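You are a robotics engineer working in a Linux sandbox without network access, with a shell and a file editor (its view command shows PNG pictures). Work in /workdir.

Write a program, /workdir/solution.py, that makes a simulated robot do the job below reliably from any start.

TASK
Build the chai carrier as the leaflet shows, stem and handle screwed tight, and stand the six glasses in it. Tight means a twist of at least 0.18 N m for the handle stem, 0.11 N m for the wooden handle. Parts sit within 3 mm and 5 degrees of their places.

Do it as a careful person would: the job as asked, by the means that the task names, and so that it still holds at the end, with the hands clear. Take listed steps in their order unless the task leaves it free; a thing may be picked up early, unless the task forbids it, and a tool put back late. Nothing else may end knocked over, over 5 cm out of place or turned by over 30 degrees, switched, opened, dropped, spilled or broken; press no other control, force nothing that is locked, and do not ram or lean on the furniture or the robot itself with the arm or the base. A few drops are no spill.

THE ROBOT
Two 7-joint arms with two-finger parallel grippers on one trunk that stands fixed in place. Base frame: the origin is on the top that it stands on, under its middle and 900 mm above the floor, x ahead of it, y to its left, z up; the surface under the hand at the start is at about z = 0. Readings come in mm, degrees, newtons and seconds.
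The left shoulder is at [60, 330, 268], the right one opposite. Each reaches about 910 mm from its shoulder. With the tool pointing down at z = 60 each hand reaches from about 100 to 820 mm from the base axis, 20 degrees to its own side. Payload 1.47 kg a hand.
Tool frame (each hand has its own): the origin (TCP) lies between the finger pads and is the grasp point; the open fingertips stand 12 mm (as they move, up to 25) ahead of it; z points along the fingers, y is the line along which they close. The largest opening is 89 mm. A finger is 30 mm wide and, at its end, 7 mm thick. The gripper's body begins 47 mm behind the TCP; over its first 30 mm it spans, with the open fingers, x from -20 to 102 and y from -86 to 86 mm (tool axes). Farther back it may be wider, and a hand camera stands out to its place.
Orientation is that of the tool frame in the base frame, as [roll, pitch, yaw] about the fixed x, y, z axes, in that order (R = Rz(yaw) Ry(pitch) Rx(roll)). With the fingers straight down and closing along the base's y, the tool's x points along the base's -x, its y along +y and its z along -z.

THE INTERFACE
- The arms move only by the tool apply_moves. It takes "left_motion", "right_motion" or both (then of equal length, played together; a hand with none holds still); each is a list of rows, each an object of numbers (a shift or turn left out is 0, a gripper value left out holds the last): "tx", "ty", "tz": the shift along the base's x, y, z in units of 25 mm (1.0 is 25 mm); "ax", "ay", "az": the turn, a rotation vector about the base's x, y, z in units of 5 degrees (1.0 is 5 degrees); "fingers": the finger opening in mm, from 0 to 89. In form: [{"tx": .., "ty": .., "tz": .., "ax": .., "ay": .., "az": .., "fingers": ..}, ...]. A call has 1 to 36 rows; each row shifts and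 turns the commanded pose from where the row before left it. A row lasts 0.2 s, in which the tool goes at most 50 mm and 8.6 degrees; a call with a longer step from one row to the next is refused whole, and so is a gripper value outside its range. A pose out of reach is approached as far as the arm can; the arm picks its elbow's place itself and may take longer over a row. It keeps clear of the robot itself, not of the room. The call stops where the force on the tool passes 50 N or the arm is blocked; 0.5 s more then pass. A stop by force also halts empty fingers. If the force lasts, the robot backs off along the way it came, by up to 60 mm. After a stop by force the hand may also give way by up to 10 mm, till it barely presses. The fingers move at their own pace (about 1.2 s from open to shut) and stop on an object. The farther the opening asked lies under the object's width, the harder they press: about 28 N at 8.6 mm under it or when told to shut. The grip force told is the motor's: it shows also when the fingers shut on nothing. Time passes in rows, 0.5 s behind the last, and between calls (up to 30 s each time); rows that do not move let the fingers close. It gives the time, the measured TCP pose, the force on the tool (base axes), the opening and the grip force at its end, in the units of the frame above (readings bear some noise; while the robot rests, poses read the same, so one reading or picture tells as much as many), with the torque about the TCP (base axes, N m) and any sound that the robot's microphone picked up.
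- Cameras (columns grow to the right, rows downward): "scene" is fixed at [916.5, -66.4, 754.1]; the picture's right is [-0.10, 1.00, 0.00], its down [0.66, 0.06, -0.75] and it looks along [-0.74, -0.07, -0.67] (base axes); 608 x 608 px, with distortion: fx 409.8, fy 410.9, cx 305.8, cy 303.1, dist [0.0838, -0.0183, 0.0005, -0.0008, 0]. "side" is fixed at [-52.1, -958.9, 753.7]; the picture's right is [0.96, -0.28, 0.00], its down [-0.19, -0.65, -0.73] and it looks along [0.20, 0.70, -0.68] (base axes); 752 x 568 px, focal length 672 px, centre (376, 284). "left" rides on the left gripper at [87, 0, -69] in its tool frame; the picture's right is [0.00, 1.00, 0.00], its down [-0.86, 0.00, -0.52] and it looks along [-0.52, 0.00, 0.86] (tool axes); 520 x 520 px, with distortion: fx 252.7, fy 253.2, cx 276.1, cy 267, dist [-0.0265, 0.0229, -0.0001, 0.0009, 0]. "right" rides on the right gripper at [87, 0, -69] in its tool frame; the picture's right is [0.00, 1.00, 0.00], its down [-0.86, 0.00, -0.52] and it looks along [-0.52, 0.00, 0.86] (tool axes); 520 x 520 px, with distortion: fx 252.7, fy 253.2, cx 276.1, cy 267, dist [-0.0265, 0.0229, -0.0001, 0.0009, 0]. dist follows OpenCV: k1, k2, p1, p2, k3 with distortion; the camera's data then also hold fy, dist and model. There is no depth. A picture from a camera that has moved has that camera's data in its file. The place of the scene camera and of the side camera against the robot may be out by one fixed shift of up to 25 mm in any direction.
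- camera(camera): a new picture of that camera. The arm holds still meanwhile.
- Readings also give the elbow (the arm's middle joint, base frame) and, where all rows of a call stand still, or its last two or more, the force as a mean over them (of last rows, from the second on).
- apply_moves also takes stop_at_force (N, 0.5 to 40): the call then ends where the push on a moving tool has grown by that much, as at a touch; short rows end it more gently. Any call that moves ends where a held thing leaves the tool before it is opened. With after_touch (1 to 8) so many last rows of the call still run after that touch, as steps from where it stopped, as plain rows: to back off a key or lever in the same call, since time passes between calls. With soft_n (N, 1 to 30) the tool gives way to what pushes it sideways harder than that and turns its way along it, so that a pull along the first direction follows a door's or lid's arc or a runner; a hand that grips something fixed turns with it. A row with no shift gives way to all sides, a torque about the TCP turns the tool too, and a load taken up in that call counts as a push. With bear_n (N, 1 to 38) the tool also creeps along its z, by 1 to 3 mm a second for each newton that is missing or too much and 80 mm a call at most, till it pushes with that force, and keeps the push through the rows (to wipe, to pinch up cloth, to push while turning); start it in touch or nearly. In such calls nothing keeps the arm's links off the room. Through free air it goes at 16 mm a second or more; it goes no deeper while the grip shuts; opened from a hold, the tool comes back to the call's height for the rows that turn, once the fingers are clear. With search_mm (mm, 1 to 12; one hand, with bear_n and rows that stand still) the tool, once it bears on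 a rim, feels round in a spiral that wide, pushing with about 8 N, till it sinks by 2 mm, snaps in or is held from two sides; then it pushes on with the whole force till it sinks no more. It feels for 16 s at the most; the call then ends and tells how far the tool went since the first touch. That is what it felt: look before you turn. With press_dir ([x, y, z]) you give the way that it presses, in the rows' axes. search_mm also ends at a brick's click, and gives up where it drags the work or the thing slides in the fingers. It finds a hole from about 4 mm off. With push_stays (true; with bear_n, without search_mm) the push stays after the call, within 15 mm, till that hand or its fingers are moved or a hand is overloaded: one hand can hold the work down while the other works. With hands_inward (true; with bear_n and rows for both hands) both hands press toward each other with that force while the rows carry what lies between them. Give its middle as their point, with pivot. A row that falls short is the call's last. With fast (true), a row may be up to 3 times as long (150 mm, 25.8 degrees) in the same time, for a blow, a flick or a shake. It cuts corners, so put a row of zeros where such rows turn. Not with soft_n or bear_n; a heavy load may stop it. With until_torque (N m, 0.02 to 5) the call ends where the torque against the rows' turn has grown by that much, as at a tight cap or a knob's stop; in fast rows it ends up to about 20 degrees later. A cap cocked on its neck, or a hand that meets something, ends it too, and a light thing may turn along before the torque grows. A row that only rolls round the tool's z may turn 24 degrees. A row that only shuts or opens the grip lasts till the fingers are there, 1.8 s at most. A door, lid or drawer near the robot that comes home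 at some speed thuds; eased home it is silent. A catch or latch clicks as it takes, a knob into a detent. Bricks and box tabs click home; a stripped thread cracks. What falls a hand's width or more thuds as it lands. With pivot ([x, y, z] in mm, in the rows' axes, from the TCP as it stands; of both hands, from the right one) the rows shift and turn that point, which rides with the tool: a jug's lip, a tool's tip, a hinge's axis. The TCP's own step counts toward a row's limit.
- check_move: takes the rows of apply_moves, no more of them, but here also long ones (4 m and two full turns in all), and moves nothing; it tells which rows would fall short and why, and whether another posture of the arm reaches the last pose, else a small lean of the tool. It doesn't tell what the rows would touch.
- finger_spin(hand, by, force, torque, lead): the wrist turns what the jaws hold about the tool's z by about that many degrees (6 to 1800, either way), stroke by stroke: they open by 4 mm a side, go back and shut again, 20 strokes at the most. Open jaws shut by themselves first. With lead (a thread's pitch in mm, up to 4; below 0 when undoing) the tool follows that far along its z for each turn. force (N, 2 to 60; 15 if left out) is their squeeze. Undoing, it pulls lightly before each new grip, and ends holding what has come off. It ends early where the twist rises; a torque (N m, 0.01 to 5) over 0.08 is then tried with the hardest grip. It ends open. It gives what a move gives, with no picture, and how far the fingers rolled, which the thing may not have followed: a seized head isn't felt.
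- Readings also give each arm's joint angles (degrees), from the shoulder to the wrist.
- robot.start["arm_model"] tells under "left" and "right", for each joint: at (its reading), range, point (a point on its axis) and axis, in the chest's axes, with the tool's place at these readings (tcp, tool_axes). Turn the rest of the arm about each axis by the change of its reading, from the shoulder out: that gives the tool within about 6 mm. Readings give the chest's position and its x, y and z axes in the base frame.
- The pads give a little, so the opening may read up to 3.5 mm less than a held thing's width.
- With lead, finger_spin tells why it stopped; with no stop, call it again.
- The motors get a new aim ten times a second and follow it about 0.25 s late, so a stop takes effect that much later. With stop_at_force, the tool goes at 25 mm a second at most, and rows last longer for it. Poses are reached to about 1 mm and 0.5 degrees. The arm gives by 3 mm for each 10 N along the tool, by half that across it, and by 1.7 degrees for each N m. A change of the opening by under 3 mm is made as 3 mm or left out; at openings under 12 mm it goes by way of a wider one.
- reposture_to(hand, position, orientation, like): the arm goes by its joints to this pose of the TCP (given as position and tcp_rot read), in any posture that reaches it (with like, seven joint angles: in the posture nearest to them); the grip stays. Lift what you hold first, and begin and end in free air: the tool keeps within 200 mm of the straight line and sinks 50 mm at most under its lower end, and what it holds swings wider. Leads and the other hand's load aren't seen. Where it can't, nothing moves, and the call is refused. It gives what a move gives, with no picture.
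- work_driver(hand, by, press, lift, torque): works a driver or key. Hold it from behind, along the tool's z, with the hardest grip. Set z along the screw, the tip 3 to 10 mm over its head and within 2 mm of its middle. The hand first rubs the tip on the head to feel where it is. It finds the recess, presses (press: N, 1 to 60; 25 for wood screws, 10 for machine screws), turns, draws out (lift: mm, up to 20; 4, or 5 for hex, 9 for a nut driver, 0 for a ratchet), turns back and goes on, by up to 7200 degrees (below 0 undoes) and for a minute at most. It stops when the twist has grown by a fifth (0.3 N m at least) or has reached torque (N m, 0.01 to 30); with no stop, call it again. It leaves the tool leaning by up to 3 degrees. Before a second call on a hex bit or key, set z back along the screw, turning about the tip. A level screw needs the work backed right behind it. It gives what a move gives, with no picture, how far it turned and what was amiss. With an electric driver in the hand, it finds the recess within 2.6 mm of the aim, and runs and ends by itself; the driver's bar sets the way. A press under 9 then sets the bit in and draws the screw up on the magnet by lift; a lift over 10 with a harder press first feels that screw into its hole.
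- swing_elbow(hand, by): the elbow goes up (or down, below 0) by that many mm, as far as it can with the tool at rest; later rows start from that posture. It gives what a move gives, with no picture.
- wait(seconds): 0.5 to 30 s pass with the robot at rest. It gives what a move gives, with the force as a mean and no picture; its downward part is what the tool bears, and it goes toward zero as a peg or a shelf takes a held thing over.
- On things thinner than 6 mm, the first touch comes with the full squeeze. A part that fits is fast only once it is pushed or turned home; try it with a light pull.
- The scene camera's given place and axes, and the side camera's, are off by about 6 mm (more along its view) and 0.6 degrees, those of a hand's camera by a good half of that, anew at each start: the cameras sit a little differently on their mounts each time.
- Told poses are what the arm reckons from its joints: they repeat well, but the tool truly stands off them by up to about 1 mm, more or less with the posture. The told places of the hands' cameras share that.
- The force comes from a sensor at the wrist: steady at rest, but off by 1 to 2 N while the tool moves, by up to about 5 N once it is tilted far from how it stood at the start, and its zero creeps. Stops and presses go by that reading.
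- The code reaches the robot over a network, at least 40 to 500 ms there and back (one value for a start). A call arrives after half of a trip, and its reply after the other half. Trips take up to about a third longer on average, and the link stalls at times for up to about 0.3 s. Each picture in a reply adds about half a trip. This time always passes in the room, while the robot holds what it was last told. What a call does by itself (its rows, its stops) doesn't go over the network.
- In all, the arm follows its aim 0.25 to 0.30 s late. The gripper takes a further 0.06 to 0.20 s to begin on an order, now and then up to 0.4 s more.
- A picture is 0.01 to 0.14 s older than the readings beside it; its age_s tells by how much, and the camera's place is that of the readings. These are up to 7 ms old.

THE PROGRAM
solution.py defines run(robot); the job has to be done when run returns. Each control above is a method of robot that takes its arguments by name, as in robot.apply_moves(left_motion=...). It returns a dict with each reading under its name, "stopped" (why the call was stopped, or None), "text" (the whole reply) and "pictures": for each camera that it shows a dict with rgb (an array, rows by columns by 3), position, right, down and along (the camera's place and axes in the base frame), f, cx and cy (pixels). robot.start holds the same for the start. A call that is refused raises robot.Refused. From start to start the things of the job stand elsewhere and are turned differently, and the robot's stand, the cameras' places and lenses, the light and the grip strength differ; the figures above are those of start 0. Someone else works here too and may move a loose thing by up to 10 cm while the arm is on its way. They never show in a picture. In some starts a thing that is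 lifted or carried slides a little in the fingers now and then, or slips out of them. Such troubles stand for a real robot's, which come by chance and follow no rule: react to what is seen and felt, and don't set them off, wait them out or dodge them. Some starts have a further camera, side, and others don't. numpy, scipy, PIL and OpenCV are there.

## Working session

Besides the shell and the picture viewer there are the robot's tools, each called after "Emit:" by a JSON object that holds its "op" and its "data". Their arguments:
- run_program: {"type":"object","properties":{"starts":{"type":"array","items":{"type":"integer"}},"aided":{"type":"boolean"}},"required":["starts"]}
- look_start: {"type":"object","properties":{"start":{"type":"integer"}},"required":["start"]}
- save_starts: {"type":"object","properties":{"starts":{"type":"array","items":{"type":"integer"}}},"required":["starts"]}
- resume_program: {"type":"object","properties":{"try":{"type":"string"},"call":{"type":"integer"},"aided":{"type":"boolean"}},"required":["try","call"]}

Start 0 reads:
clock: 0.0
left_position: [462.3, -20.0, 351.9]
left_tcp_rot: [-180.0, 0.0, 180.0]
left_wrist_force: [0.0, 0.0, 0.0]
left_torque: [0.0, 0.0, 0.0]
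left_gripper_width: 88.8
left_finger_force: 0.0
left_joint angles: [34.2, 11.7, 7.9, 82.2, -1.6, 86.2, -137.8]
left_elbow: [147.2, 262.1, 544.2]
right_position: [406.4, -496.4, 279.1]
right_tcp_rot: [180.0, 0.1, 179.9]
right_wrist_force: [0.0, 0.0, 0.0]
right_torque: [0.0, 0.0, 0.0]
right_gripper_width: 88.8
right_finger_force: 0.1
right_joint angles: [-68.8, -23.4, 36.8, 126.6, 14.5, 73.0, 141.5]
right_elbow: [60.7, -246.0, 553.9]
chest position: [-0.1, -0.1, 267.9]
chest axes: [[1.0, 0.0, 0.0], [0.0, 1.0, 0.0], [0.0, 0.0, 1.0]]
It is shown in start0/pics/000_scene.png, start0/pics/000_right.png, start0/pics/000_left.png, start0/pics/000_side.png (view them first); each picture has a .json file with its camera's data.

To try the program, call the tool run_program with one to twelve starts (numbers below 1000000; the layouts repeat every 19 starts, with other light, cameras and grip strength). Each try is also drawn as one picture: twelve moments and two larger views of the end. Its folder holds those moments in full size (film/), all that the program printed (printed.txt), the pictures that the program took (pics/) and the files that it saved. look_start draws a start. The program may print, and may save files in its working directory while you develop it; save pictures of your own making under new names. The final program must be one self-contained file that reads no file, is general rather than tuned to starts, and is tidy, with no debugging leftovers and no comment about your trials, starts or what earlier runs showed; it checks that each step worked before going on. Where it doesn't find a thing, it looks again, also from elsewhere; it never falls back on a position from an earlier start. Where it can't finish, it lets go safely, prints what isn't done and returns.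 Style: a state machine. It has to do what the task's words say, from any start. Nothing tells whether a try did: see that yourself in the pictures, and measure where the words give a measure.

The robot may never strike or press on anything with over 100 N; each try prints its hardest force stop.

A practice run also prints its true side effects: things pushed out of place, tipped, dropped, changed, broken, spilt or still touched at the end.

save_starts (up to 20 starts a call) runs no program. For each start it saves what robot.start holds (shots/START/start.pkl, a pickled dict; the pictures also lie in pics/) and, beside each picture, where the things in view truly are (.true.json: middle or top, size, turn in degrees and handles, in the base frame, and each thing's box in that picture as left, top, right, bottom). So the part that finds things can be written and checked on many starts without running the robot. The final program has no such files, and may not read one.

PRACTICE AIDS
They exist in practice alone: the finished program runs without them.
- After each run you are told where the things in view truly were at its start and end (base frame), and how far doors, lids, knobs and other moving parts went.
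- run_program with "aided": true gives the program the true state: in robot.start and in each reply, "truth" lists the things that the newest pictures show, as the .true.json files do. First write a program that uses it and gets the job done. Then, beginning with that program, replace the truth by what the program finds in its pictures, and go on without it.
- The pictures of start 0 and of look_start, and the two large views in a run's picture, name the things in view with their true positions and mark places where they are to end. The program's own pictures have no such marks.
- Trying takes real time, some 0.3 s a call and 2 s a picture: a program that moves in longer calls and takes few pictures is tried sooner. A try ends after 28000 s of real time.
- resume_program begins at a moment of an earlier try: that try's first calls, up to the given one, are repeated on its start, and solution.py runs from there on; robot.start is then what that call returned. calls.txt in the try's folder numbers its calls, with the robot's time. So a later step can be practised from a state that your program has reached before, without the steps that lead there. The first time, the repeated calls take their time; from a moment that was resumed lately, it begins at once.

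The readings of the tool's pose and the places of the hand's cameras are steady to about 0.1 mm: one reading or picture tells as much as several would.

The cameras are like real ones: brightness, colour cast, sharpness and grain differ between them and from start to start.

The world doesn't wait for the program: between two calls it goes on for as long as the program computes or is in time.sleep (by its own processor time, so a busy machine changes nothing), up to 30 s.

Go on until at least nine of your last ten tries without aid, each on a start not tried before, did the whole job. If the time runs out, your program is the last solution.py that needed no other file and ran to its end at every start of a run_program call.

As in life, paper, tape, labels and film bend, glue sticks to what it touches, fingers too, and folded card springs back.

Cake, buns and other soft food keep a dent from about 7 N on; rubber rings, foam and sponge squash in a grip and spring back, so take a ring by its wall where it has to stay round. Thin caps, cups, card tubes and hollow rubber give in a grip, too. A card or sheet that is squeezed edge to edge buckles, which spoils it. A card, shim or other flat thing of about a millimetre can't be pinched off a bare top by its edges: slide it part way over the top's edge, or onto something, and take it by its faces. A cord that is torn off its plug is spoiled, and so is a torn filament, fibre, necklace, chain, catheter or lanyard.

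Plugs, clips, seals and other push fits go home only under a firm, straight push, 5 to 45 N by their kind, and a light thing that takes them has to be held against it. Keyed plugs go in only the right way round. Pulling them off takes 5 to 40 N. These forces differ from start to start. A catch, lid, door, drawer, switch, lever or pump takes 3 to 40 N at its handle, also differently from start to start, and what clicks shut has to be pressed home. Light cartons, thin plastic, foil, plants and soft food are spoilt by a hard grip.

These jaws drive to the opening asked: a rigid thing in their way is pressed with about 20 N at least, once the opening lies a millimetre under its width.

```bash
cd /workdir; ls -laR . | head -60; cat start0/pics/*.json; nproc; free -g; python3 -c "import numpy, scipy, cv2, PIL, sys; print(sys.version, numpy.__version__, scipy.__version__, cv2.__version__, PIL.__version__)"; pip list 2>/dev/null
```

```text
.:
total 16
drwxr-xr-x  4 agent agent 4096 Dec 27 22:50 .
drwxr-xr-x 22 root  root  4096 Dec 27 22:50 ..
drwxr-xr-x  2 agent agent 4096 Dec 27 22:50 pics
drwxr-xr-x  3 agent agent 4096 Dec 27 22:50 start0

./pics:
total 8
drwxr-xr-x 2 agent agent 4096 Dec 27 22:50 .
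drwxr-xr-x 4 agent agent 4096 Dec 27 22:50 ..

./start0:
total 12
drwxr-xr-x 3 agent agent 4096 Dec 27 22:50 .
drwxr-xr-x 4 agent agent 4096 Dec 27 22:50 ..
drwxr-xr-x 2 agent agent 4096 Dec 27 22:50 pics

./start0/pics:
total 1892
drwxr-xr-x 2 agent agent   4096 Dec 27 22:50 .
drwxr-xr-x 3 agent agent   4096 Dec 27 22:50 ..
-rw-r--r-- 1 agent agent    271 Jan  1  1970 000_left.json
-rw-r--r-- 1 agent agent 367193 Jan  1  1970 000_left.png
-rw-r--r-- 1 agent agent    270 Jan  1  1970 000_right.json
-rw-r--r-- 1 agent agent 408823 Jan  1  1970 000_right.png
-rw-r--r-- 1 agent agent    274 Jan  1  1970 000_scene.json
-rw-r--r-- 1 agent agent 478462 Jan  1  1970 000_scene.png
-rw-r--r-- 1 agent agent    196 Jan  1  1970 000_side.json
-rw-r--r-- 1 agent agent 653787 Jan  1  1970 000_side.png
{"position": [375.6, -19.2, 420.3], "right": [-0.0001, 1.0, 0.0011], "down": [0.8562, -0.0005, 0.5166], "along": [0.5166, 0.0009, -0.8562], "f": 252.7, "cx": 276.1, "cy": 267.0, "fy": 253.2, "dist": [-0.0265, 0.0229, -0.0001, 0.0009, 0], "model": "radial", "age_s": 0.05}{"position": [319.3, -497.1, 347.7], "right": [0.0027, 1.0, 0.0005], "down": [0.855, -0.0025, 0.5187], "along": [0.5187, -0.001, -0.855], "f": 252.7, "cx": 276.1, "cy": 267.0, "fy": 253.2, "dist": [-0.0265, 0.0229, -0.0001, 0.0009, 0], "model": "radial", "age_s": 0.024}{"position": [916.5, -66.4, 754.1], "right": [-0.0963, 0.9953, 0.0], "down": [0.6624, 0.0641, -0.7464], "along": [-0.7429, -0.0719, -0.6655], "f": 409.8, "cx": 305.8, "cy": 303.1, "fy": 410.9, "dist": [0.0838, -0.0183, 0.0005, -0.0008, 0], "model": "radial", "age_s": 0.039}{"position": [-52.1, -958.9, 753.7], "right": [0.9601, -0.2797, 0.0], "down": [-0.1905, -0.6539, -0.7322], "along": [0.2048, 0.7029, -0.6811], "f": 672.0, "cx": 376.0, "cy": 284.0, "age_s":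 0.047}2
               total        used        free      shared  buff/cache   available
Mem:               3           0           3           0           0           3
Swap:              0           0           0
3.13.15 (main, Aug  5 2026, 12:25:43) [GCC 15.3.0] 2.3.5 1.16.1 4.12.0 12.3.0
```

View /workdir/start0/pics/000_scene.png

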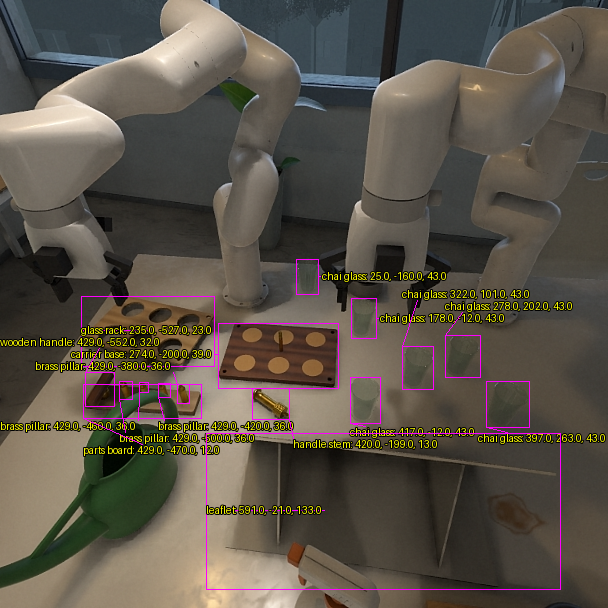

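View /workdir/start0/pics/000_right.png

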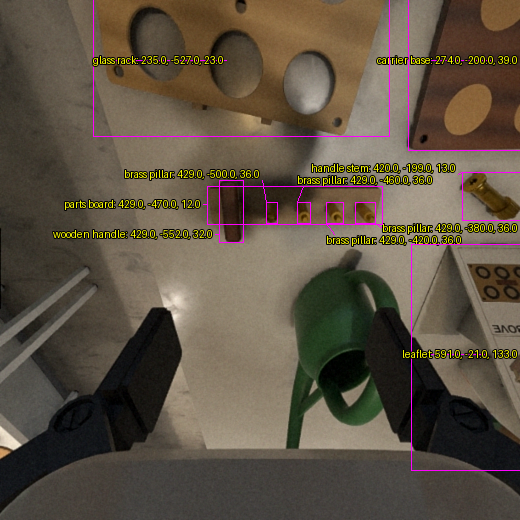

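View /workdir/start0/pics/000_left.png

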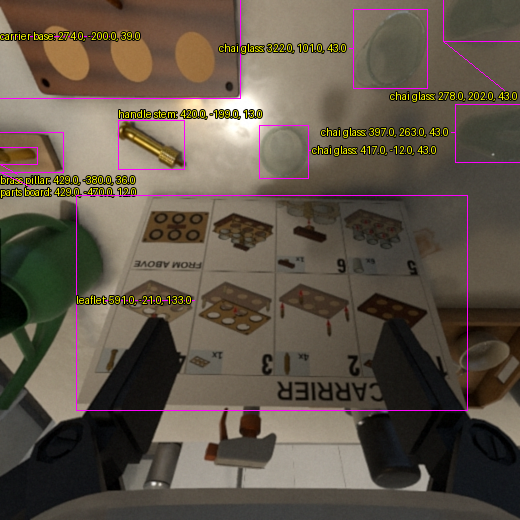

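View /workdir/start0/pics/000_side.png

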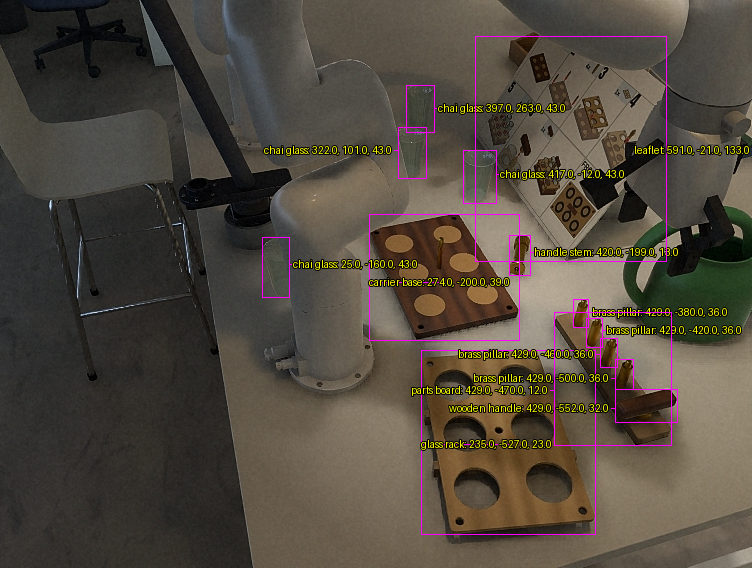

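Emit:
{"op": "save_starts", "data": {"starts": [0,1,2,3,4,5,6,7,8,9,10,11,12,13,14,15,16,17,18]}}

```text
shots/0: start.pkl, pics/000_scene.true.json, pics/000_right.true.json, pics/000_left.true.json, pics/000_side.true.json
shots/1: start.pkl, pics/000_scene.true.json, pics/000_right.true.json, pics/000_left.true.json, pics/000_side.true.json
shots/2: start.pkl, pics/000_scene.true.json, pics/000_right.true.json, pics/000_left.true.json, pics/000_side.true.json
shots/3: start.pkl, pics/000_scene.true.json, pics/000_right.true.json, pics/000_left.true.json, pics/000_side.true.json
shots/4: start.pkl, pics/000_scene.true.json, pics/000_right.true.json, pics/000_left.true.json, pics/000_side.true.json
shots/5: start.pkl, pics/000_scene.true.json, pics/000_right.true.json, pics/000_left.true.json, pics/000_side.true.json
shots/6: start.pkl, pics/000_scene.true.json, pics/000_right.true.json, pics/000_left.true.json, pics/000_side.true.json
shots/7: start.pkl, pics/000_scene.true.json, pics/000_right.true.json, pics/000_left.true.json, pics/000_side.true.json
shots/8: start.pkl, pics/000_scene.true.json, pics/000_right.true.json, pics/000_left.true.json, pics/000_side.true.json
shots/9: start.pkl, pics/000_scene.true.json, pics/000_right.true.json, pics/000_left.true.json, pics/000_side.true.json
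shots/10: start.pkl, pics/000_scene.true.json, pics/000_right.true.json, pics/000_left.true.json, pics/000_side.true.json
shots/11: start.pkl, pics/000_scene.true.json, pics/000_right.true.json, pics/000_left.true.json, pics/000_side.true.json
shots/12: start.pkl, pics/000_scene.true.json, pics/000_right.true.json, pics/000_left.true.json, pics/000_side.true.json
shots/13: start.pkl, pics/000_scene.true.json, pics/000_right.true.json, pics/000_left.true.json, pics/000_side.true.json
shots/14: start.pkl, pics/000_scene.true.json, pics/000_right.true.json, pics/000_left.true.json, pics/000_side.true.json
shots/15: start.pkl, pics/000_scene.true.json, pics/000_right.true.json, pics/000_left.true.json, pics/000_side.true.json
shots/16: start.pkl, pics/000_scene.true.json, pics/000_right.true.json, pics/000_left.true.json, pics/000_side.true.json
shots/17: start.pkl, pics/000_scene.true.json, pics/000_right.true.json, pics/000_left.true.json, pics/000_side.true.json
shots/18: start.pkl, pics/000_scene.true.json, pics/000_right.true.json, pics/000_left.true.json, pics/000_side.true.json
```

```bash
cd /workdir; ls shots/0 shots/0/pics; cat shots/0/pics/000_scene.true.json; echo; python3 -c "
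import pickle
d=pickle.load(open('shots/0/start.pkl','rb'))
for k,v in d.items():
    if k=='pictures':
        for c,p in v.items():
            print(c,{a:(b if a!='rgb' else b.shape) for a,b in p.items()})
    else: print(k,':',v)
"
```

```text
shots/0:
pics
start.pkl

shots/0/pics:
000_left.json
000_left.png
000_left.true.json
000_right.json
000_right.png
000_right.true.json
000_scene.json
000_scene.png
000_scene.true.json
000_side.json
000_side.png
000_side.true.json
{"time_s": 0.0, "things": [{"name": "carrier base", "centre": [274.0, -200.0, 39.0], "size": [260.0, 168.0, 78.0], "yaw": -90.0, "tilt": 0, "foot_top_z": [0.0, 78.0], "box": [218, 323, 338, 388]}, {"name": "glass rack", "centre": [235.0, -527.0, 23.0], "size": [260.0, 168.0, 6.0], "yaw": -101.0, "tilt": 0, "foot_top_z": [20.0, 26.0], "box": [81, 296, 214, 366]}, {"name": "brass pillar", "centre": [429.0, -380.0, 36.0], "size": [14.0, 14.0, 60.0], "yaw": 90.0, "tilt": 0, "foot_top_z": [6.0, 66.0], "box": [177, 384, 189, 403]}, {"name": "brass pillar", "centre": [429.0, -420.0, 36.0], "size": [14.0, 14.0, 60.0], "yaw": 90.0, "tilt": 0, "foot_top_z": [6.0, 66.0], "box": [158, 383, 170, 397]}, {"name": "brass pillar", "centre": [429.0, -460.0, 36.0], "size": [14.0, 14.0, 60.0], "yaw": 90.0, "tilt": 0, "foot_top_z": [6.0, 66.0], "box": [139, 382, 148, 392]}, {"name": "brass pillar", "centre": [429.0, -500.0, 36.0], "size": [14.0, 14.0, 60.0], "yaw": 90.0, "tilt": 0, "foot_top_z": [6.0, 66.0], "box": [119, 381, 132, 399]}, {"name": "chai glass", "centre": [25.0, -160.0, 43.0], "size": [58.0, 57.0, 85.0], "yaw": -34.0, "tilt": 0, "foot_top_z": [0.0, 85.0], "box": [296, 259, 318, 294]}, {"name": "chai glass", "centre": [417.0, -12.0, 43.0], "size": [58.0, 57.0, 85.0], "yaw": 159.0, "tilt": 0, "foot_top_z": [0.0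, 85.0], "box": [350, 377, 380, 423]}, {"name": "chai glass", "centre": [178.0, -12.0, 43.0], "size": [58.0, 57.0, 85.0], "yaw": -57.0, "tilt": 0, "foot_top_z": [0.0, 85.0], "box": [351, 298, 376, 338]}, {"name": "chai glass", "centre": [397.0, 263.0, 43.0], "size": [58.0, 57.0, 85.0], "yaw": 88.0, "tilt": 0, "foot_top_z": [0.0, 85.0], "box": [486, 381, 529, 427]}, {"name": "chai glass", "centre": [278.0, 202.0, 43.0], "size": [58.0, 57.0, 85.0], "yaw": 43.0, "tilt": 0, "foot_top_z": [0.0, 85.0], "box": [445, 335, 480, 377]}, {"name": "chai glass", "centre": [322.0, 101.0, 43.0], "size": [58.0, 57.0, 85.0], "yaw": -10.0, "tilt": 0, "foot_top_z": [0.0, 85.0], "box": [402, 346, 433, 389]}, {"name": "handle stem", "centre": [420.0, -199.0, 13.0], "size": [27.0, 27.0, 90.0], "yaw": 58.0, "tilt": 91, "foot_top_z": [-1.0, 27.0], "box": [252, 388, 289, 419]}, {"name": "wooden handle", "centre": [429.0, -552.0, 32.0], "size": [80.0, 24.0, 32.0], "yaw": 0.0, "tilt": 0, "foot_top_z": [16.0, 48.0], "box": [85, 372, 114, 406]}, {"name": "parts board", "centre": [429.0, -470.0, 12.0], "size": [230.0, 50.0, 23.0], "yaw": -90.0, "tilt": 0, "foot_top_z": [0.0, 23.0], "box": [83, 384, 201, 418]}, {"name": "leaflet", "centre": [591.0, -21.0, 133.0], "size": [420.0, 193.0, 265.0], "yaw": -91.0, "tilt": 0, "foot_top_z": [0.0, 265.0], "box": [206, 433, 560, 589]}]}
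stopped : None
text : clock: 0.0
left_position: [462.3, -20.0, 351.9]
left_tcp_rot: [-180.0, 0.0, 180.0]
left_wrist_force: [0.0, 0.0, 0.0]
left_torque: [0.0, 0.0, 0.0]
left_gripper_width: 88.8
left_finger_force: 0.0
left_joint angles: [34.2, 11.7, 7.9, 82.2, -1.6, 86.2, -137.8]
left_elbow: [147.2, 262.1, 544.2]
right_position: [406.4, -496.4, 279.1]
right_tcp_rot: [180.0, 0.1, 179.9]
right_wrist_force: [0.0, 0.0, 0.0]
right_torque: [0.0, 0.0, 0.0]
right_gripper_width: 88.8
right_finger_force: 0.1
right_joint angles: [-68.8, -23.4, 36.8, 126.6, 14.5, 73.0, 141.5]
right_elbow: [60.7, -246.0, 553.9]
chest position: [-0.1, -0.1, 267.9]
chest axes: [[1.0, 0.0, 0.0], [0.0, 1.0, 0.0], [0.0, 0.0, 1.0]]
clock : 0.0
left_position : [462.3, -20.0, 351.9]
left_tcp_rot : [-180.0, 0.0, 180.0]
left_wrist_force : [0.0, 0.0, 0.0]
left_torque : [0.0, 0.0, 0.0]
left_gripper_width : 88.8
left_finger_force : 0.0
left_joint angles : [34.2, 11.7, 7.9, 82.2, -1.6, 86.2, -137.8]
left_elbow : [147.2, 262.1, 544.2]
right_position : [406.4, -496.4, 279.1]
right_tcp_rot : [180.0, 0.1, 179.9]
right_wrist_force : [0.0, 0.0, 0.0]
right_torque : [0.0, 0.0, 0.0]
right_gripper_width : 88.8
right_finger_force : 0.1
right_joint angles : [-68.8, -23.4, 36.8, 126.6, 14.5, 73.0, 141.5]
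right_elbow : [60.7, -246.0, 553.9]
chest position : [-0.1, -0.1, 267.9]
chest axes : [[1.0, 0.0, 0.0], [0.0, 1.0, 0.0], [0.0, 0.0, 1.0]]
scene {'position': array([916.5, -66.4, 754.1]), 'right': array([-0.0963,  0.9953,  0.    ]), 'down': array([ 0.6624,  0.0641, -0.7464]), 'along': array([-0.7429, -0.0719, -0.6655]), 'f': 409.8, 'cx': 305.8, 'cy': 303.1, 'fy': 410.9, 'dist': array([ 0.0838, -0.0183,  0.0005, -0.0008,  0.    ]), 'model': 'radial', 'age_s': 0.039, 'rgb': (608, 608, 3)}
right {'position': array([ 319.3, -497.1,  347.7]), 'right': array([2.7e-03, 1.0e+00, 5.0e-04]), 'down': array([ 0.855 , -0.0025,  0.5187]), 'along': array([ 0.5187, -0.001 , -0.855 ]), 'f': 252.7, 'cx': 276.1, 'cy': 267.0, 'fy': 253.2, 'dist': array([-0.0265,  0.0229, -0.0001,  0.0009,  0.    ]), 'model': 'radial', 'age_s': 0.024, 'rgb': (520, 520, 3)}
left {'position': array([375.6, -19.2, 420.3]), 'right': array([-1.0e-04,  1.0e+00,  1.1e-03]), 'down': array([ 8.562e-01, -5.000e-04,  5.166e-01]), 'along': array([ 0.5166,  0.0009, -0.8562]), 'f': 252.7, 'cx': 276.1, 'cy': 267.0, 'fy': 253.2, 'dist': array([-0.0265,  0.0229, -0.0001,  0.0009,  0.    ]), 'model': 'radial', 'age_s': 0.05, 'rgb': (520, 520, 3)}
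side {'position': array([ -52.1, -958.9,  753.7]), 'right': array([ 0.9601, -0.2797,  0.    ]), 'down': array([-0.1905, -0.6539, -0.7322]), 'along': array([ 0.2048,  0.7029, -0.6811]), 'f': 672.0, 'cx': 376.0, 'cy': 284.0, 'age_s': 0.047, 'rgb': (568, 752, 3)}
arm_model : {'left': {'at': [34.25, 11.73, 7.94, 82.21, -1.64, 86.19, -137.84], 'range': [[-175.0, 175.0], [-116.0, 118.0], [-175.0, 175.0], [-3.0, 181.0], [-175.0, 175.0], [-95.0, 178.0], [-175.0, 175.0]], 'point': [[60.0, 330.0, 0.0], [60.0, 330.0, 0.0], [109.2, 296.5, 286.9], [147.2, 261.8, 276.3], [406.0, 30.7, 330.8], [406.0, 30.7, 330.8], [462.3, -20.2, 233.8]], 'axis': [[0.0, 0.0, -1.0], [0.5628, 0.8266, 0.0], [-0.168, 0.1144, -0.9791], [0.6692, 0.7426, -0.0281], [-0.74, 0.6693, 0.0668], [0.6709, 0.7416, 0.0005], [-0.0002, -0.0006, 1.0]], 'slides': [False, False, False, False, False, False, False], 'tcp': [462.4, -20.1, 84.0], 'tool_axes': [[-1.0, -0.0005, -0.0002], [-0.0005, 1.0, 0.0006], [0.0002, 0.0006, -1.0]]}, 'right': {'at': [-68.82, -23.41, 36.85, 126.56, 14.49, 72.97, 141.51], 'range': [[-175.0, 175.0], [-116.0, 118.0], [-175.0, 175.0], [-3.0, 181.0], [-175.0, 175.0], [-95.0, 178.0], [-175.0, 175.0]], 'point': [[60.0, -330.0, 0.0], [60.0, -330.0, 0.0], [18.0, -221.5, 268.9], [61.2, -246.0, 285.6], [346.5, -449.0, 257.7], [346.5, -449.0, 257.7], [406.0, -496.4, 160.8]], 'axis': [[0.0, 0.0, 1.0], [0.9325, 0.3612, 0.0], [-0.1435, 0.3705, 0.9177], [0.5474, 0.8022, -0.2382], [0.7477, -0.5967, -0.2912], [0.6241, 0.7814, 0.0012], [0.0022, -0.0002, -1.0]], 'slides': [False, False, False, False, False, False, False], 'tcp': [406.4, -496.4, 11.0], 'tool_axes': [[-1.0, 0.0022, -0.0022], [0.0022, 1.0, -0.0001], [0.0022, -0.0002, -1.0]]}}
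```

```bash
cd /workdir; cat > tools_truth.py <<'E'
import json,glob,pickle,os
def truth(s):
    out={}
    for f in sorted(glob.glob(f'shots/{s}/pics/*.true.json')):
        for t in json.load(open(f))['things']:
            key=(t['name'],tuple(t['centre']))
            out.setdefault(key,dict(t,cams=[]))['cams'].append(f.split('_')[-1].split('.')[0])
    return sorted(out.values(),key=lambda t:t['name'])
if __name__=='__main__':
  for s in range(19):
    d=pickle.load(open(f'shots/{s}/start.pkl','rb'))
    print('==',s,list(d['pictures']),d['left_position'],d['left_tcp_rot'],d['right_position'],d['right_tcp_rot'],d['chest position'], d['pictures']['scene']['position'])
    for t in truth(s):
        print('  ',t['name'][:13].ljust(13),[int(x) for x in t['centre']],[int(x) for x in t['size']],int(t['yaw']),t['tilt'],''.join(c[:2]+' ' for c in t['cams']))
E
python3 tools_truth.py
```

```text
== 0 ['scene', 'right', 'left', 'side'] [462.3, -20.0, 351.9] [-180.0, 0.0, 180.0] [406.4, -496.4, 279.1] [180.0, 0.1, 179.9] [-0.1, -0.1, 267.9] [916.5 -66.4 754.1]
   brass pillar  [429, -380, 36] [14, 14, 60] 90 0 le ri sc si 
   brass pillar  [429, -420, 36] [14, 14, 60] 90 0 le ri sc si 
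   brass pillar  [429, -460, 36] [14, 14, 60] 90 0 le ri sc si 
   brass pillar  [429, -500, 36] [14, 14, 60] 90 0 le ri sc si 
   carrier base  [274, -200, 39] [260, 168, 78] -90 0 le ri sc si 
   chai glass    [25, -160, 43] [58, 57, 85] -34 0 le ri sc si 
   chai glass    [417, -12, 43] [58, 57, 85] 159 0 le ri sc si 
   chai glass    [178, -12, 43] [58, 57, 85] -57 0 le ri sc si 
   chai glass    [397, 263, 43] [58, 57, 85] 88 0 le ri sc si 
   chai glass    [278, 202, 43] [58, 57, 85] 43 0 le ri sc si 
   chai glass    [322, 101, 43] [58, 57, 85] -10 0 le ri sc si 
   glass rack    [235, -527, 23] [260, 168, 6] -101 0 le ri sc si 
   handle stem   [420, -199, 13] [27, 27, 90] 58 91 le ri sc si 
   leaflet       [591, -21, 133] [420, 193, 265] -91 0 le ri sc si 
   parts board   [429, -470, 12] [230, 50, 23] -90 0 le ri sc si 
   wooden handle [429, -552, 32] [80, 24, 32] 0 0 le ri sc si 
== 1 ['scene', 'right', 'left', 'side'] [423.3, 285.6, 267.4] [-180.0, 0.0, 180.0] [383.7, -78.0, 316.1] [-179.9, -0.1, -179.9] [0.2, 0.0, 267.9] [  602.8 -1057.2   835.8]
   brass pillar  [429, -180, 36] [14, 14, 60] 90 0 le ri sc si 
   brass pillar  [429, -220, 36] [14, 14, 60] 90 0 le ri sc si 
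   brass pillar  [429, -260, 36] [14, 14, 60] 90 0 le ri sc si 
   brass pillar  [429, -300, 36] [14, 14, 60] 90 0 le ri sc si 
   carrier base  [206, -33, 39] [260, 168, 78] -173 0 le ri sc si 
   chai glass    [396, 75, 43] [58, 57, 85] 90 0 le ri sc si 
   chai glass    [301, 186, 43] [58, 57, 85] -166 0 le ri sc si 
   chai glass    [186, 291, 43] [58, 57, 85] 4 0 le ri sc si 
   chai glass    [387, 257, 43] [58, 57, 85] 81 0 le ri sc si 
   chai glass    [375, 359, 43] [58, 57, 85] 23 0 le ri sc si 
   chai glass    [275, 308, 43] [58, 57, 85] 96 0 le ri sc si 
   glass rack    [222, -336, 23] [260, 168, 6] -91 0 le ri sc si 
   handle stem   [110, 147, 13] [27, 27, 90] 11 91 le ri sc si 
   leaflet       [586, 226, 133] [420, 193, 265] -85 0 le ri sc si 
   watering can  [650, -220, 105] [329, 108, 209] 160 0 le ri sc si 
   wooden handle [429, -352, 32] [80, 24, 32] 0 0 le ri sc si 
== 2 ['scene', 'right', 'left', 'side'] [455.8, -78.1, 278.8] [-179.9, 0.0, 179.9] [549.9, -330.0, 278.4] [-180.0, 0.1, 179.9] [-0.1, -0.1, 267.9] [-113.3  224.5  842. ]
   brass pillar  [379, -430, 36] [14, 14, 60] 90 0 le ri sc si 
   brass pillar  [379, -470, 36] [14, 14, 60] 90 0 le ri sc si 
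   brass pillar  [379, -510, 36] [14, 14, 60] 90 0 le ri sc si 
   brass pillar  [379, -550, 36] [14, 14, 60] 90 0 le ri sc si 
   carrier base  [224, -250, 39] [260, 168, 78] -90 0 le ri sc si 
   chai glass    [362, -279, 43] [58, 57, 85] 113 0 le ri sc si 
   chai glass    [288, -67, 43] [58, 57, 85] -70 0 le ri sc si 
   chai glass    [48, -233, 43] [58, 57, 85] 19 0 le ri sc si 
   chai glass    [359, 25, 43] [58, 57, 85] 133 0 le ri sc si 
   chai glass    [366, 123, 43] [58, 57, 85] -93 0 le ri sc si 
   chai glass    [215, 155, 43] [58, 57, 85] 175 0 le ri sc si 
   glass rack    [133, -550, 23] [260, 168, 6] -99 0 le ri sc si 
   handle stem   [149, 40, 13] [27, 27, 90] -113 91 le ri sc si 
   leaflet       [540, -106, 133] [420, 193, 265] -82 0 le ri sc si 
   watering can  [600, -470, 105] [329, 108, 209] 160 0 le ri sc si 
   wooden handle [379, -602, 32] [80, 24, 32] 0 0 le ri sc si 
== 3 ['scene', 'right', 'left', 'side'] [439.8, 252.1, 281.2] [180.0, 0.0, -179.8] [369.0, -131.2, 311.3] [-180.0, 0.0, 180.0] [0.1, -0.1, 268.1] [-151.3  421.9  952.1]
   brass pillar  [429, -180, 36] [14, 14, 60] 90 0 le ri sc si 
   brass pillar  [429, -220, 36] [14, 14, 60] 90 0 le ri sc si 
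   brass pillar  [429, -260, 36] [14, 14, 60] 90 0 le ri sc si 
   brass pillar  [429, -300, 36] [14, 14, 60] 90 0 le ri sc si 
   carrier base  [274, 0, 39] [260, 168, 78] -90 0 le ri sc si 
   chai glass    [109, 136, 43] [58, 57, 85] 46 0 le ri sc si 
   chai glass    [359, 395, 43] [58, 57, 85] 49 0 le ri sc si 
   chai glass    [93, 28, 43] [58, 57, 85] 76 0 le ri sc si 
   chai glass    [375, 275, 43] [58, 57, 85] 59 0 le ri sc si 
   chai glass    [413, 126, 43] [58, 57, 85] -18 0 le ri sc si 
   chai glass    [231, 224, 43] [58, 57, 85] 129 0 le ri sc si 
   glass rack    [257, -343, 23] [260, 168, 6] -103 0 le ri sc si 
   handle stem   [115, -67, 13] [27, 27, 90] -134 91 le ri sc si 
   leaflet       [596, 152, 133] [420, 193, 265] -85 0 le ri sc si 
   parts board   [429, -270, 12] [230, 50, 23] -90 0 le ri sc si 
   wooden handle [429, -352, 32] [80, 24, 32] 0 0 le ri sc si 
== 4 ['scene', 'right', 'left', 'side'] [386.0, 65.6, 350.3] [-180.0, 0.0, 180.0] [333.6, -204.6, 360.9] [-180.0, 0.0, -179.9] [0.1, -0.2, 267.9] [ 724.8 -661.1  680.6]
   brass pillar  [429, -280, 36] [14, 14, 60] 90 0 le ri sc si 
   brass pillar  [429, -320, 36] [14, 14, 60] 90 0 le ri sc si 
   brass pillar  [429, -360, 36] [14, 14, 60] 90 0 le ri sc si 
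   brass pillar  [429, -400, 36] [14, 14, 60] 90 0 le ri sc si 
   carrier base  [200, -84, 39] [260, 168, 78] 89 0 le ri sc si 
   chai glass    [150, 235, 43] [58, 57, 85] -39 0 le ri sc si 
   chai glass    [194, 102, 43] [58, 57, 85] 174 0 le ri sc si 
   chai glass    [289, 99, 43] [58, 57, 85] -74 0 le ri sc si 
   chai glass    [408, -1, 43] [58, 57, 85] 105 0 le ri sc si 
   chai glass    [422, 258, 43] [58, 57, 85] 98 0 le ri sc si 
   chai glass    [248, 209, 43] [58, 57, 85] 36 0 le ri sc si 
   glass rack    [246, -407, 23] [260, 168, 6] -92 0 le ri sc si 
   handle stem   [393, -100, 13] [27, 27, 90] 68 91 le ri sc si 
   leaflet       [604, 50, 133] [420, 193, 265] -89 0 le ri sc si 
   parts board   [429, -370, 12] [230, 50, 23] -90 0 le ri sc si 
   wooden handle [429, -452, 32] [80, 24, 32] 0 0 le ri sc si 
== 5 ['scene', 'right', 'left', 'side'] [328.6, 212.6, 356.3] [180.0, 0.0, -180.0] [443.0, -133.1, 291.2] [180.0, 0.0, -180.0] [-0.2, -0.0, 268.0] [ 984.2  461.5 1135.5]
   brass pillar  [429, -180, 36] [14, 14, 60] 90 0 le ri sc si 
   brass pillar  [429, -220, 36] [14, 14, 60] 90 0 le ri sc si 
   brass pillar  [429, -260, 36] [14, 14, 60] 90 0 le ri sc si 
   brass pillar  [429, -300, 36] [14, 14, 60] 90 0 le ri sc si 
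   carrier base  [220, -56, 39] [260, 168, 78] -7 0 le ri sc si 
   chai glass    [190, 123, 43] [58, 57, 85] -155 0 le ri sc si 
   chai glass    [235, 437, 43] [58, 57, 85] 175 0 le ri sc si 
   chai glass    [83, 170, 43] [58, 57, 85] 114 0 le ri sc si 
   chai glass    [356, 220, 43] [58, 57, 85] -152 0 le ri sc si 
   chai glass    [395, 304, 43] [58, 57, 85] 179 0 le ri sc si 
   chai glass    [288, 317, 43] [58, 57, 85] 150 0 le ri sc si 
   glass rack    [243, -347, 23] [260, 168, 6] -69 0 le ri sc si 
   handle stem   [242, 226, 13] [27, 27, 90] -167 91 le ri sc si 
   parts board   [429, -270, 12] [230, 50, 23] -90 0 le ri sc si 
   watering can  [650, -220, 105] [329, 108, 209] 160 0 le ri sc si 
   wooden handle [429, -352, 32] [80, 24, 32] 0 0 le ri sc si 
== 6 ['scene', 'right', 'left', 'side'] [434.3, 160.9, 274.0] [-180.0, 0.0, -180.0] [425.8, -180.4, 280.7] [-179.9, 0.0, -179.9] [0.0, -0.0, 267.9] [ 897.6 -338.7  790.9]
   brass pillar  [427, -281, 36] [14, 14, 60] 89 0 le ri sc si 
   brass pillar  [426, -321, 36] [14, 14, 60] 89 0 le ri sc si 
   brass pillar  [426, -361, 36] [14, 14, 60] 89 0 le ri sc si 
   brass pillar  [425, -401, 36] [14, 14, 60] 89 0 le ri sc si 
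   carrier base  [264, -110, 39] [260, 168, 78] -92 0 le ri sc si 
   chai glass    [131, 163, 43] [58, 57, 85] -2 0 le ri sc si 
   chai glass    [308, 261, 43] [58, 57, 85] 82 0 le ri sc si 
   chai glass    [416, 57, 43] [58, 57, 85] -105 0 le ri sc si 
   chai glass    [334, 124, 43] [58, 57, 85] 3 0 le ri sc si 
   chai glass    [121, 59, 43] [58, 57, 85] -168 0 le ri sc si 
   chai glass    [416, 244, 43] [58, 57, 85] 175 0 le ri sc si 
   glass rack    [239, -436, 23] [260, 168, 6] -107 0 le ri sc si 
   handle stem   [423, 322, 13] [27, 27, 90] 24 91 le ri sc si 
   leaflet       [607, 44, 133] [420, 193, 265] -89 0 le ri sc si 
   watering can  [650, -320, 105] [329, 108, 209] 160 0 le ri sc si 
   wooden handle [424, -453, 32] [80, 24, 32] -1 0 le ri sc si 
== 7 ['scene', 'right', 'left', 'side'] [461.1, -38.6, 233.5] [180.0, 0.0, -180.0] [447.4, -455.3, 306.3] [180.0, 0.0, -179.9] [0.0, -0.1, 268.0] [ 934.3 -437.9  732.8]
   brass pillar  [429, -380, 36] [14, 14, 60] 90 0 le ri sc si 
   brass pillar  [429, -420, 36] [14, 14, 60] 90 0 le ri sc si 
   brass pillar  [429, -460, 36] [14, 14, 60] 90 0 le ri sc si 
   brass pillar  [429, -500, 36] [14, 14, 60] 90 0 le ri sc si 
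   carrier base  [304, -204, 39] [260, 168, 78] -90 0 le ri sc si 
   chai glass    [376, 26, 43] [58, 57, 85] 98 0 le ri sc si 
   chai glass    [116, -120, 43] [58, 57, 85] -78 0 le ri sc si 
   chai glass    [126, -10, 43] [58, 57, 85] 55 0 le ri sc si 
   chai glass    [249, 269, 43] [58, 57, 85] 177 0 le ri sc si 
   chai glass    [332, 161, 43] [58, 57, 85] -165 0 le ri sc si 
   chai glass    [257, 49, 43] [58, 57, 85] 62 0 le ri sc si 
   glass rack    [253, -496, 23] [260, 168, 6] -89 0 le ri sc si 
   handle stem   [21, -158, 13] [27, 27, 90] 122 91 le ri sc si 
   leaflet       [579, -73, 133] [420, 193, 265] -82 0 le ri sc si 
   watering can  [650, -420, 105] [329, 108, 209] 160 0 le ri sc si 
   wooden handle [429, -552, 32] [80, 24, 32] 0 0 le ri sc si 
== 8 ['scene', 'right', 'left', 'side'] [462.2, -22.2, 304.7] [180.0, 0.0, 180.0] [432.0, -427.9, 272.2] [-180.0, 0.0, -180.0] [0.1, -0.0, 268.0] [885.7 301.4 656.7]
   brass pillar  [429, -380, 36] [14, 14, 60] 90 0 le ri sc si 
   brass pillar  [429, -420, 36] [14, 14, 60] 90 0 le ri sc si 
   brass pillar  [429, -460, 36] [14, 14, 60] 90 0 le ri sc si 
   brass pillar  [429, -500, 36] [14, 14, 60] 90 0 le ri sc si 
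   carrier base  [262, -197, 39] [260, 168, 78] -91 0 le ri sc si 
   chai glass    [175, 13, 43] [58, 57, 85] -138 0 le ri sc si 
   chai glass    [304, 78, 43] [58, 57, 85] -4 0 le ri sc si 
   chai glass    [422, -223, 43] [58, 57, 85] -162 0 le ri sc si 
   chai glass    [349, -11, 43] [58, 57, 85] 175 0 le ri sc si 
   chai glass    [414, 116, 43] [58, 57, 85] 106 0 le ri sc si 
   chai glass    [366, 257, 43] [58, 57, 85] 54 0 le ri sc si 
   glass rack    [225, -536, 23] [260, 168, 6] -110 0 le ri sc si 
   handle stem   [206, 193, 13] [27, 27, 90] -179 91 le ri sc si 
   leaflet       [594, -58, 133] [420, 193, 265] -92 0 le ri sc si 
   parts board   [429, -470, 12] [230, 50, 23] -90 0 le ri sc si 
   wooden handle [429, -552, 32] [80, 24, 32] 0 0 le ri sc si 
== 9 ['scene', 'right', 'left', 'side'] [388.1, -55.6, 312.1] [180.0, 0.1, -179.9] [384.1, -493.6, 295.4] [-180.0, 0.0, -179.9] [0.1, -0.1, 268.1] [ 686.6 -738.6  791.8]
   brass pillar  [429, -380, 36] [14, 14, 60] 90 0 le ri sc si 
   brass pillar  [429, -420, 36] [14, 14, 60] 90 0 le ri sc si 
   brass pillar  [429, -460, 36] [14, 14, 60] 90 0 le ri sc si 
   brass pillar  [429, -500, 36] [14, 14, 60] 90 0 le ri sc si 
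   carrier base  [258, -251, 39] [260, 168, 78] 179 0 le ri sc si 
   chai glass    [132, 160, 43] [58, 57, 85] 144 0 le ri sc si 
   chai glass    [306, -88, 43] [58, 57, 85] -178 0 le ri sc si 
   chai glass    [389, 22, 43] [58, 57, 85] 69 0 le ri sc si 
   chai glass    [254, 70, 43] [58, 57, 85] 167 0 le ri sc si 
   chai glass    [406, 234, 43] [58, 57, 85] 172 0 le ri sc si 
   chai glass    [108, -1, 43] [58, 57, 85] 133 0 le ri sc si 
   glass rack    [221, -543, 23] [260, 168, 6] -100 0 le ri sc si 
   handle stem   [213, -114, 13] [27, 27, 90] -14 91 le ri sc si 
   leaflet       [578, -67, 133] [420, 193, 265] -94 0 le ri sc si 
   parts board   [429, -470, 12] [230, 50, 23] -90 0 le ri sc si 
   wooden handle [429, -552, 32] [80, 24, 32] 0 0 le ri sc si 
== 10 ['scene', 'right', 'left', 'side'] [460.8, 35.8, 232.7] [179.9, -0.1, -180.0] [224.5, -694.6, 341.5] [179.9, 0.0, 179.9] [0.1, 0.1, 268.1] [ 675.8 -604.6  903.6]
   brass pillar  [379, -430, 36] [14, 14, 60] 90 0 le ri sc si 
   brass pillar  [379, -470, 36] [14, 14, 60] 90 0 le ri sc si 
   brass pillar  [379, -510, 36] [14, 14, 60] 90 0 le ri sc si 
   brass pillar  [379, -550, 36] [14, 14, 60] 90 0 le ri sc si 
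   carrier base  [245, -251, 39] [260, 168, 78] -89 0 le ri sc si 
   chai glass    [232, 11, 43] [58, 57, 85] -42 0 le ri sc si 
   chai glass    [317, 198, 43] [58, 57, 85] 148 0 le ri sc si 
   chai glass    [335, -55, 43] [58, 57, 85] 69 0 le ri sc si 
   chai glass    [327, 75, 43] [58, 57, 85] 12 0 le ri sc si 
   chai glass    [16, -144, 43] [58, 57, 85] 111 0 le ri sc si 
   chai glass    [108, 115, 43] [58, 57, 85] -52 0 le ri sc si 
   flask cup     [760, 100, 241] [74, 72, 66] 90 0 le ri sc si 
   glass rack    [153, -533, 23] [260, 168, 6] -87 0 le ri sc si 
   handle stem   [174, 214, 13] [27, 27, 90] -34 91 le ri sc si 
   leaflet       [544, -36, 133] [420, 193, 265] -87 0 le ri sc si 
   wooden handle [379, -602, 32] [80, 24, 32] 0 0 le ri sc si 
== 11 ['scene', 'right', 'left', 'side'] [386.0, 64.2, 338.0] [-179.9, 0.0, 180.0] [263.5, -675.1, 305.5] [-180.0, 0.0, -180.0] [0.0, -0.2, 268.1] [-198.9  291.9  863.4]
   brass pillar  [429, -380, 36] [14, 14, 60] 90 0 le ri sc si 
   brass pillar  [429, -420, 36] [14, 14, 60] 90 0 le ri sc si 
   brass pillar  [429, -460, 36] [14, 14, 60] 90 0 le ri sc si 
   brass pillar  [429, -500, 36] [14, 14, 60] 90 0 le ri sc si 
   carrier base  [262, -207, 39] [260, 168, 78] -89 0 le ri sc si 
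   chai glass    [100, 39, 43] [58, 57, 85] 76 0 le ri sc si 
   chai glass    [404, -88, 43] [58, 57, 85] -4 0 le ri sc si 
   chai glass    [279, 63, 43] [58, 57, 85] 40 0 le ri sc si 
   chai glass    [414, 196, 43] [58, 57, 85] -113 0 le ri sc si 
   chai glass    [381, 89, 43] [58, 57, 85] 178 0 le ri sc si 
   chai glass    [248, 211, 43] [58, 57, 85] 69 0 le ri sc si 
   glass rack    [236, -521, 23] [260, 168, 6] -90 0 le ri sc si 
   handle stem   [122, 129, 13] [27, 27, 90] -174 91 le ri sc si 
   leaflet       [602, -66, 133] [420, 193, 265] -88 0 le ri sc si 
   plate rest    [236, -521, 10] [90, 180, 20] -90 0 le ri sc si 
   wooden handle [429, -552, 32] [80, 24, 32] 0 0 le ri sc si 
== 12 ['scene', 'right', 'left', 'side'] [458.3, -64.1, 233.1] [-180.0, 0.0, -180.0] [430.5, -474.6, 280.5] [180.0, 0.0, 180.0] [0.1, 0.0, 268.1] [-245.   341.6  791.5]
   brass pillar  [429, -380, 36] [14, 14, 60] 90 0 le ri sc si 
   brass pillar  [429, -420, 36] [14, 14, 60] 90 0 le ri sc si 
   brass pillar  [429, -460, 36] [14, 14, 60] 90 0 le ri sc si 
   brass pillar  [429, -500, 36] [14, 14, 60] 90 0 le ri sc si 
   carrier base  [274, -200, 39] [260, 168, 78] -90 0 le ri sc si 
   chai glass    [313, 267, 43] [58, 57, 85] -5 0 le ri sc si 
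   chai glass    [80, -85, 43] [58, 57, 85] -47 0 le ri sc si 
   chai glass    [224, 102, 43] [58, 57, 85] -76 0 le ri sc si 
   chai glass    [422, -269, 43] [58, 57, 85] 34 0 le ri sc si 
   chai glass    [355, 33, 43] [58, 57, 85] -130 0 le ri sc si 
   chai glass    [141, 61, 43] [58, 57, 85] -80 0 le ri sc si 
   glass rack    [267, -524, 23] [260, 168, 6] -79 0 le ri sc si 
   handle stem   [148, -223, 13] [27, 27, 90] -125 91 le ri sc si 
   leaflet       [592, -51, 133] [420, 193, 265] -89 0 le ri sc si 
   parts board   [429, -470, 12] [230, 50, 23] -90 0 le ri sc si 
   wooden handle [429, -552, 32] [80, 24, 32] 0 0 le ri sc si 
== 13 ['scene', 'right', 'left', 'side'] [384.8, 72.5, 314.1] [-180.0, 0.0, -180.0] [378.5, -266.3, 310.0] [180.0, 0.0, -179.9] [0.2, 0.0, 268.0] [898.6 -36.4 774.9]
   brass pillar  [429, -280, 36] [14, 14, 60] 90 0 le ri sc si 
   brass pillar  [429, -320, 36] [14, 14, 60] 90 0 le ri sc si 
   brass pillar  [429, -360, 36] [14, 14, 60] 90 0 le ri sc si 
   brass pillar  [429, -400, 36] [14, 14, 60] 90 0 le ri sc si 
   carrier base  [198, -91, 39] [260, 168, 78] -65 0 le ri sc si 
   chai glass    [389, -177, 43] [58, 57, 85] 142 0 le ri sc si 
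   chai glass    [314, 132, 43] [58, 57, 85] -155 0 le ri sc si 
   chai glass    [411, 124, 43] [58, 57, 85] -156 0 le ri sc si 
   chai glass    [341, 226, 43] [58, 57, 85] -139 0 le ri sc si 
   chai glass    [96, 208, 43] [58, 57, 85] 163 0 le ri sc si 
   chai glass    [195, 206, 43] [58, 57, 85] 127 0 le ri sc si 
   glass rack    [263, -414, 23] [260, 168, 6] -97 0 le ri sc si 
   handle stem   [394, -51, 13] [27, 27, 90] 120 91 le ri sc si 
   leaflet       [610, 55, 133] [420, 193, 265] -91 0 le ri sc si 
   parts board   [429, -370, 12] [230, 50, 23] -90 0 le ri sc si 
   wooden handle [429, -452, 32] [80, 24, 32] 0 0 le ri sc si 
== 14 ['scene', 'right', 'left', 'side'] [523.4, 35.3, 294.2] [-180.0, 0.0, -180.0] [372.9, -273.6, 308.3] [-179.9, -0.1, 180.0] [0.1, -0.0, 268.0] [  508.7 -1119.1   862.4]
   brass pillar  [429, -280, 36] [14, 14, 60] 90 0 le ri sc si 
   brass pillar  [429, -320, 36] [14, 14, 60] 90 0 le ri sc si 
   brass pillar  [429, -360, 36] [14, 14, 60] 90 0 le ri sc si 
   brass pillar  [429, -400, 36] [14, 14, 60] 90 0 le ri sc si 
   carrier base  [276, -99, 39] [260, 168, 78] -92 0 le ri sc si 
   chai glass    [333, 246, 43] [58, 57, 85] 14 0 le ri sc si 
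   chai glass    [193, 105, 43] [58, 57, 85] 94 0 le ri sc si 
   chai glass    [406, 115, 43] [58, 57, 85] -90 0 le ri sc si 
   chai glass    [420, -127, 43] [58, 57, 85] 14 0 le ri sc si 
   chai glass    [422, 255, 43] [58, 57, 85] 99 0 le ri sc si 
   chai glass    [109, 84, 43] [58, 57, 85] -90 0 le ri sc si 
   glass rack    [262, -394, 23] [260, 168, 6] -98 0 le ri sc si 
   handle stem   [113, -85, 13] [27, 27, 90] -94 91 le ri sc si 
   leaflet       [593, 65, 133] [420, 193, 265] -87 0 le ri sc si Traceback (most recent call last):
  File "/workdir/tools_truth.py", line 14, in <module>
    print('  ',t['name'][:13].ljust(13),[int(x) for x in t['centre']],[int(x) for x in t['size']],int(t['yaw']),t['tilt'],''.join(c[:2]+' ' for c in t['cams']))
                                                                                       ~^^^^^^^^
KeyError: 'size'
```

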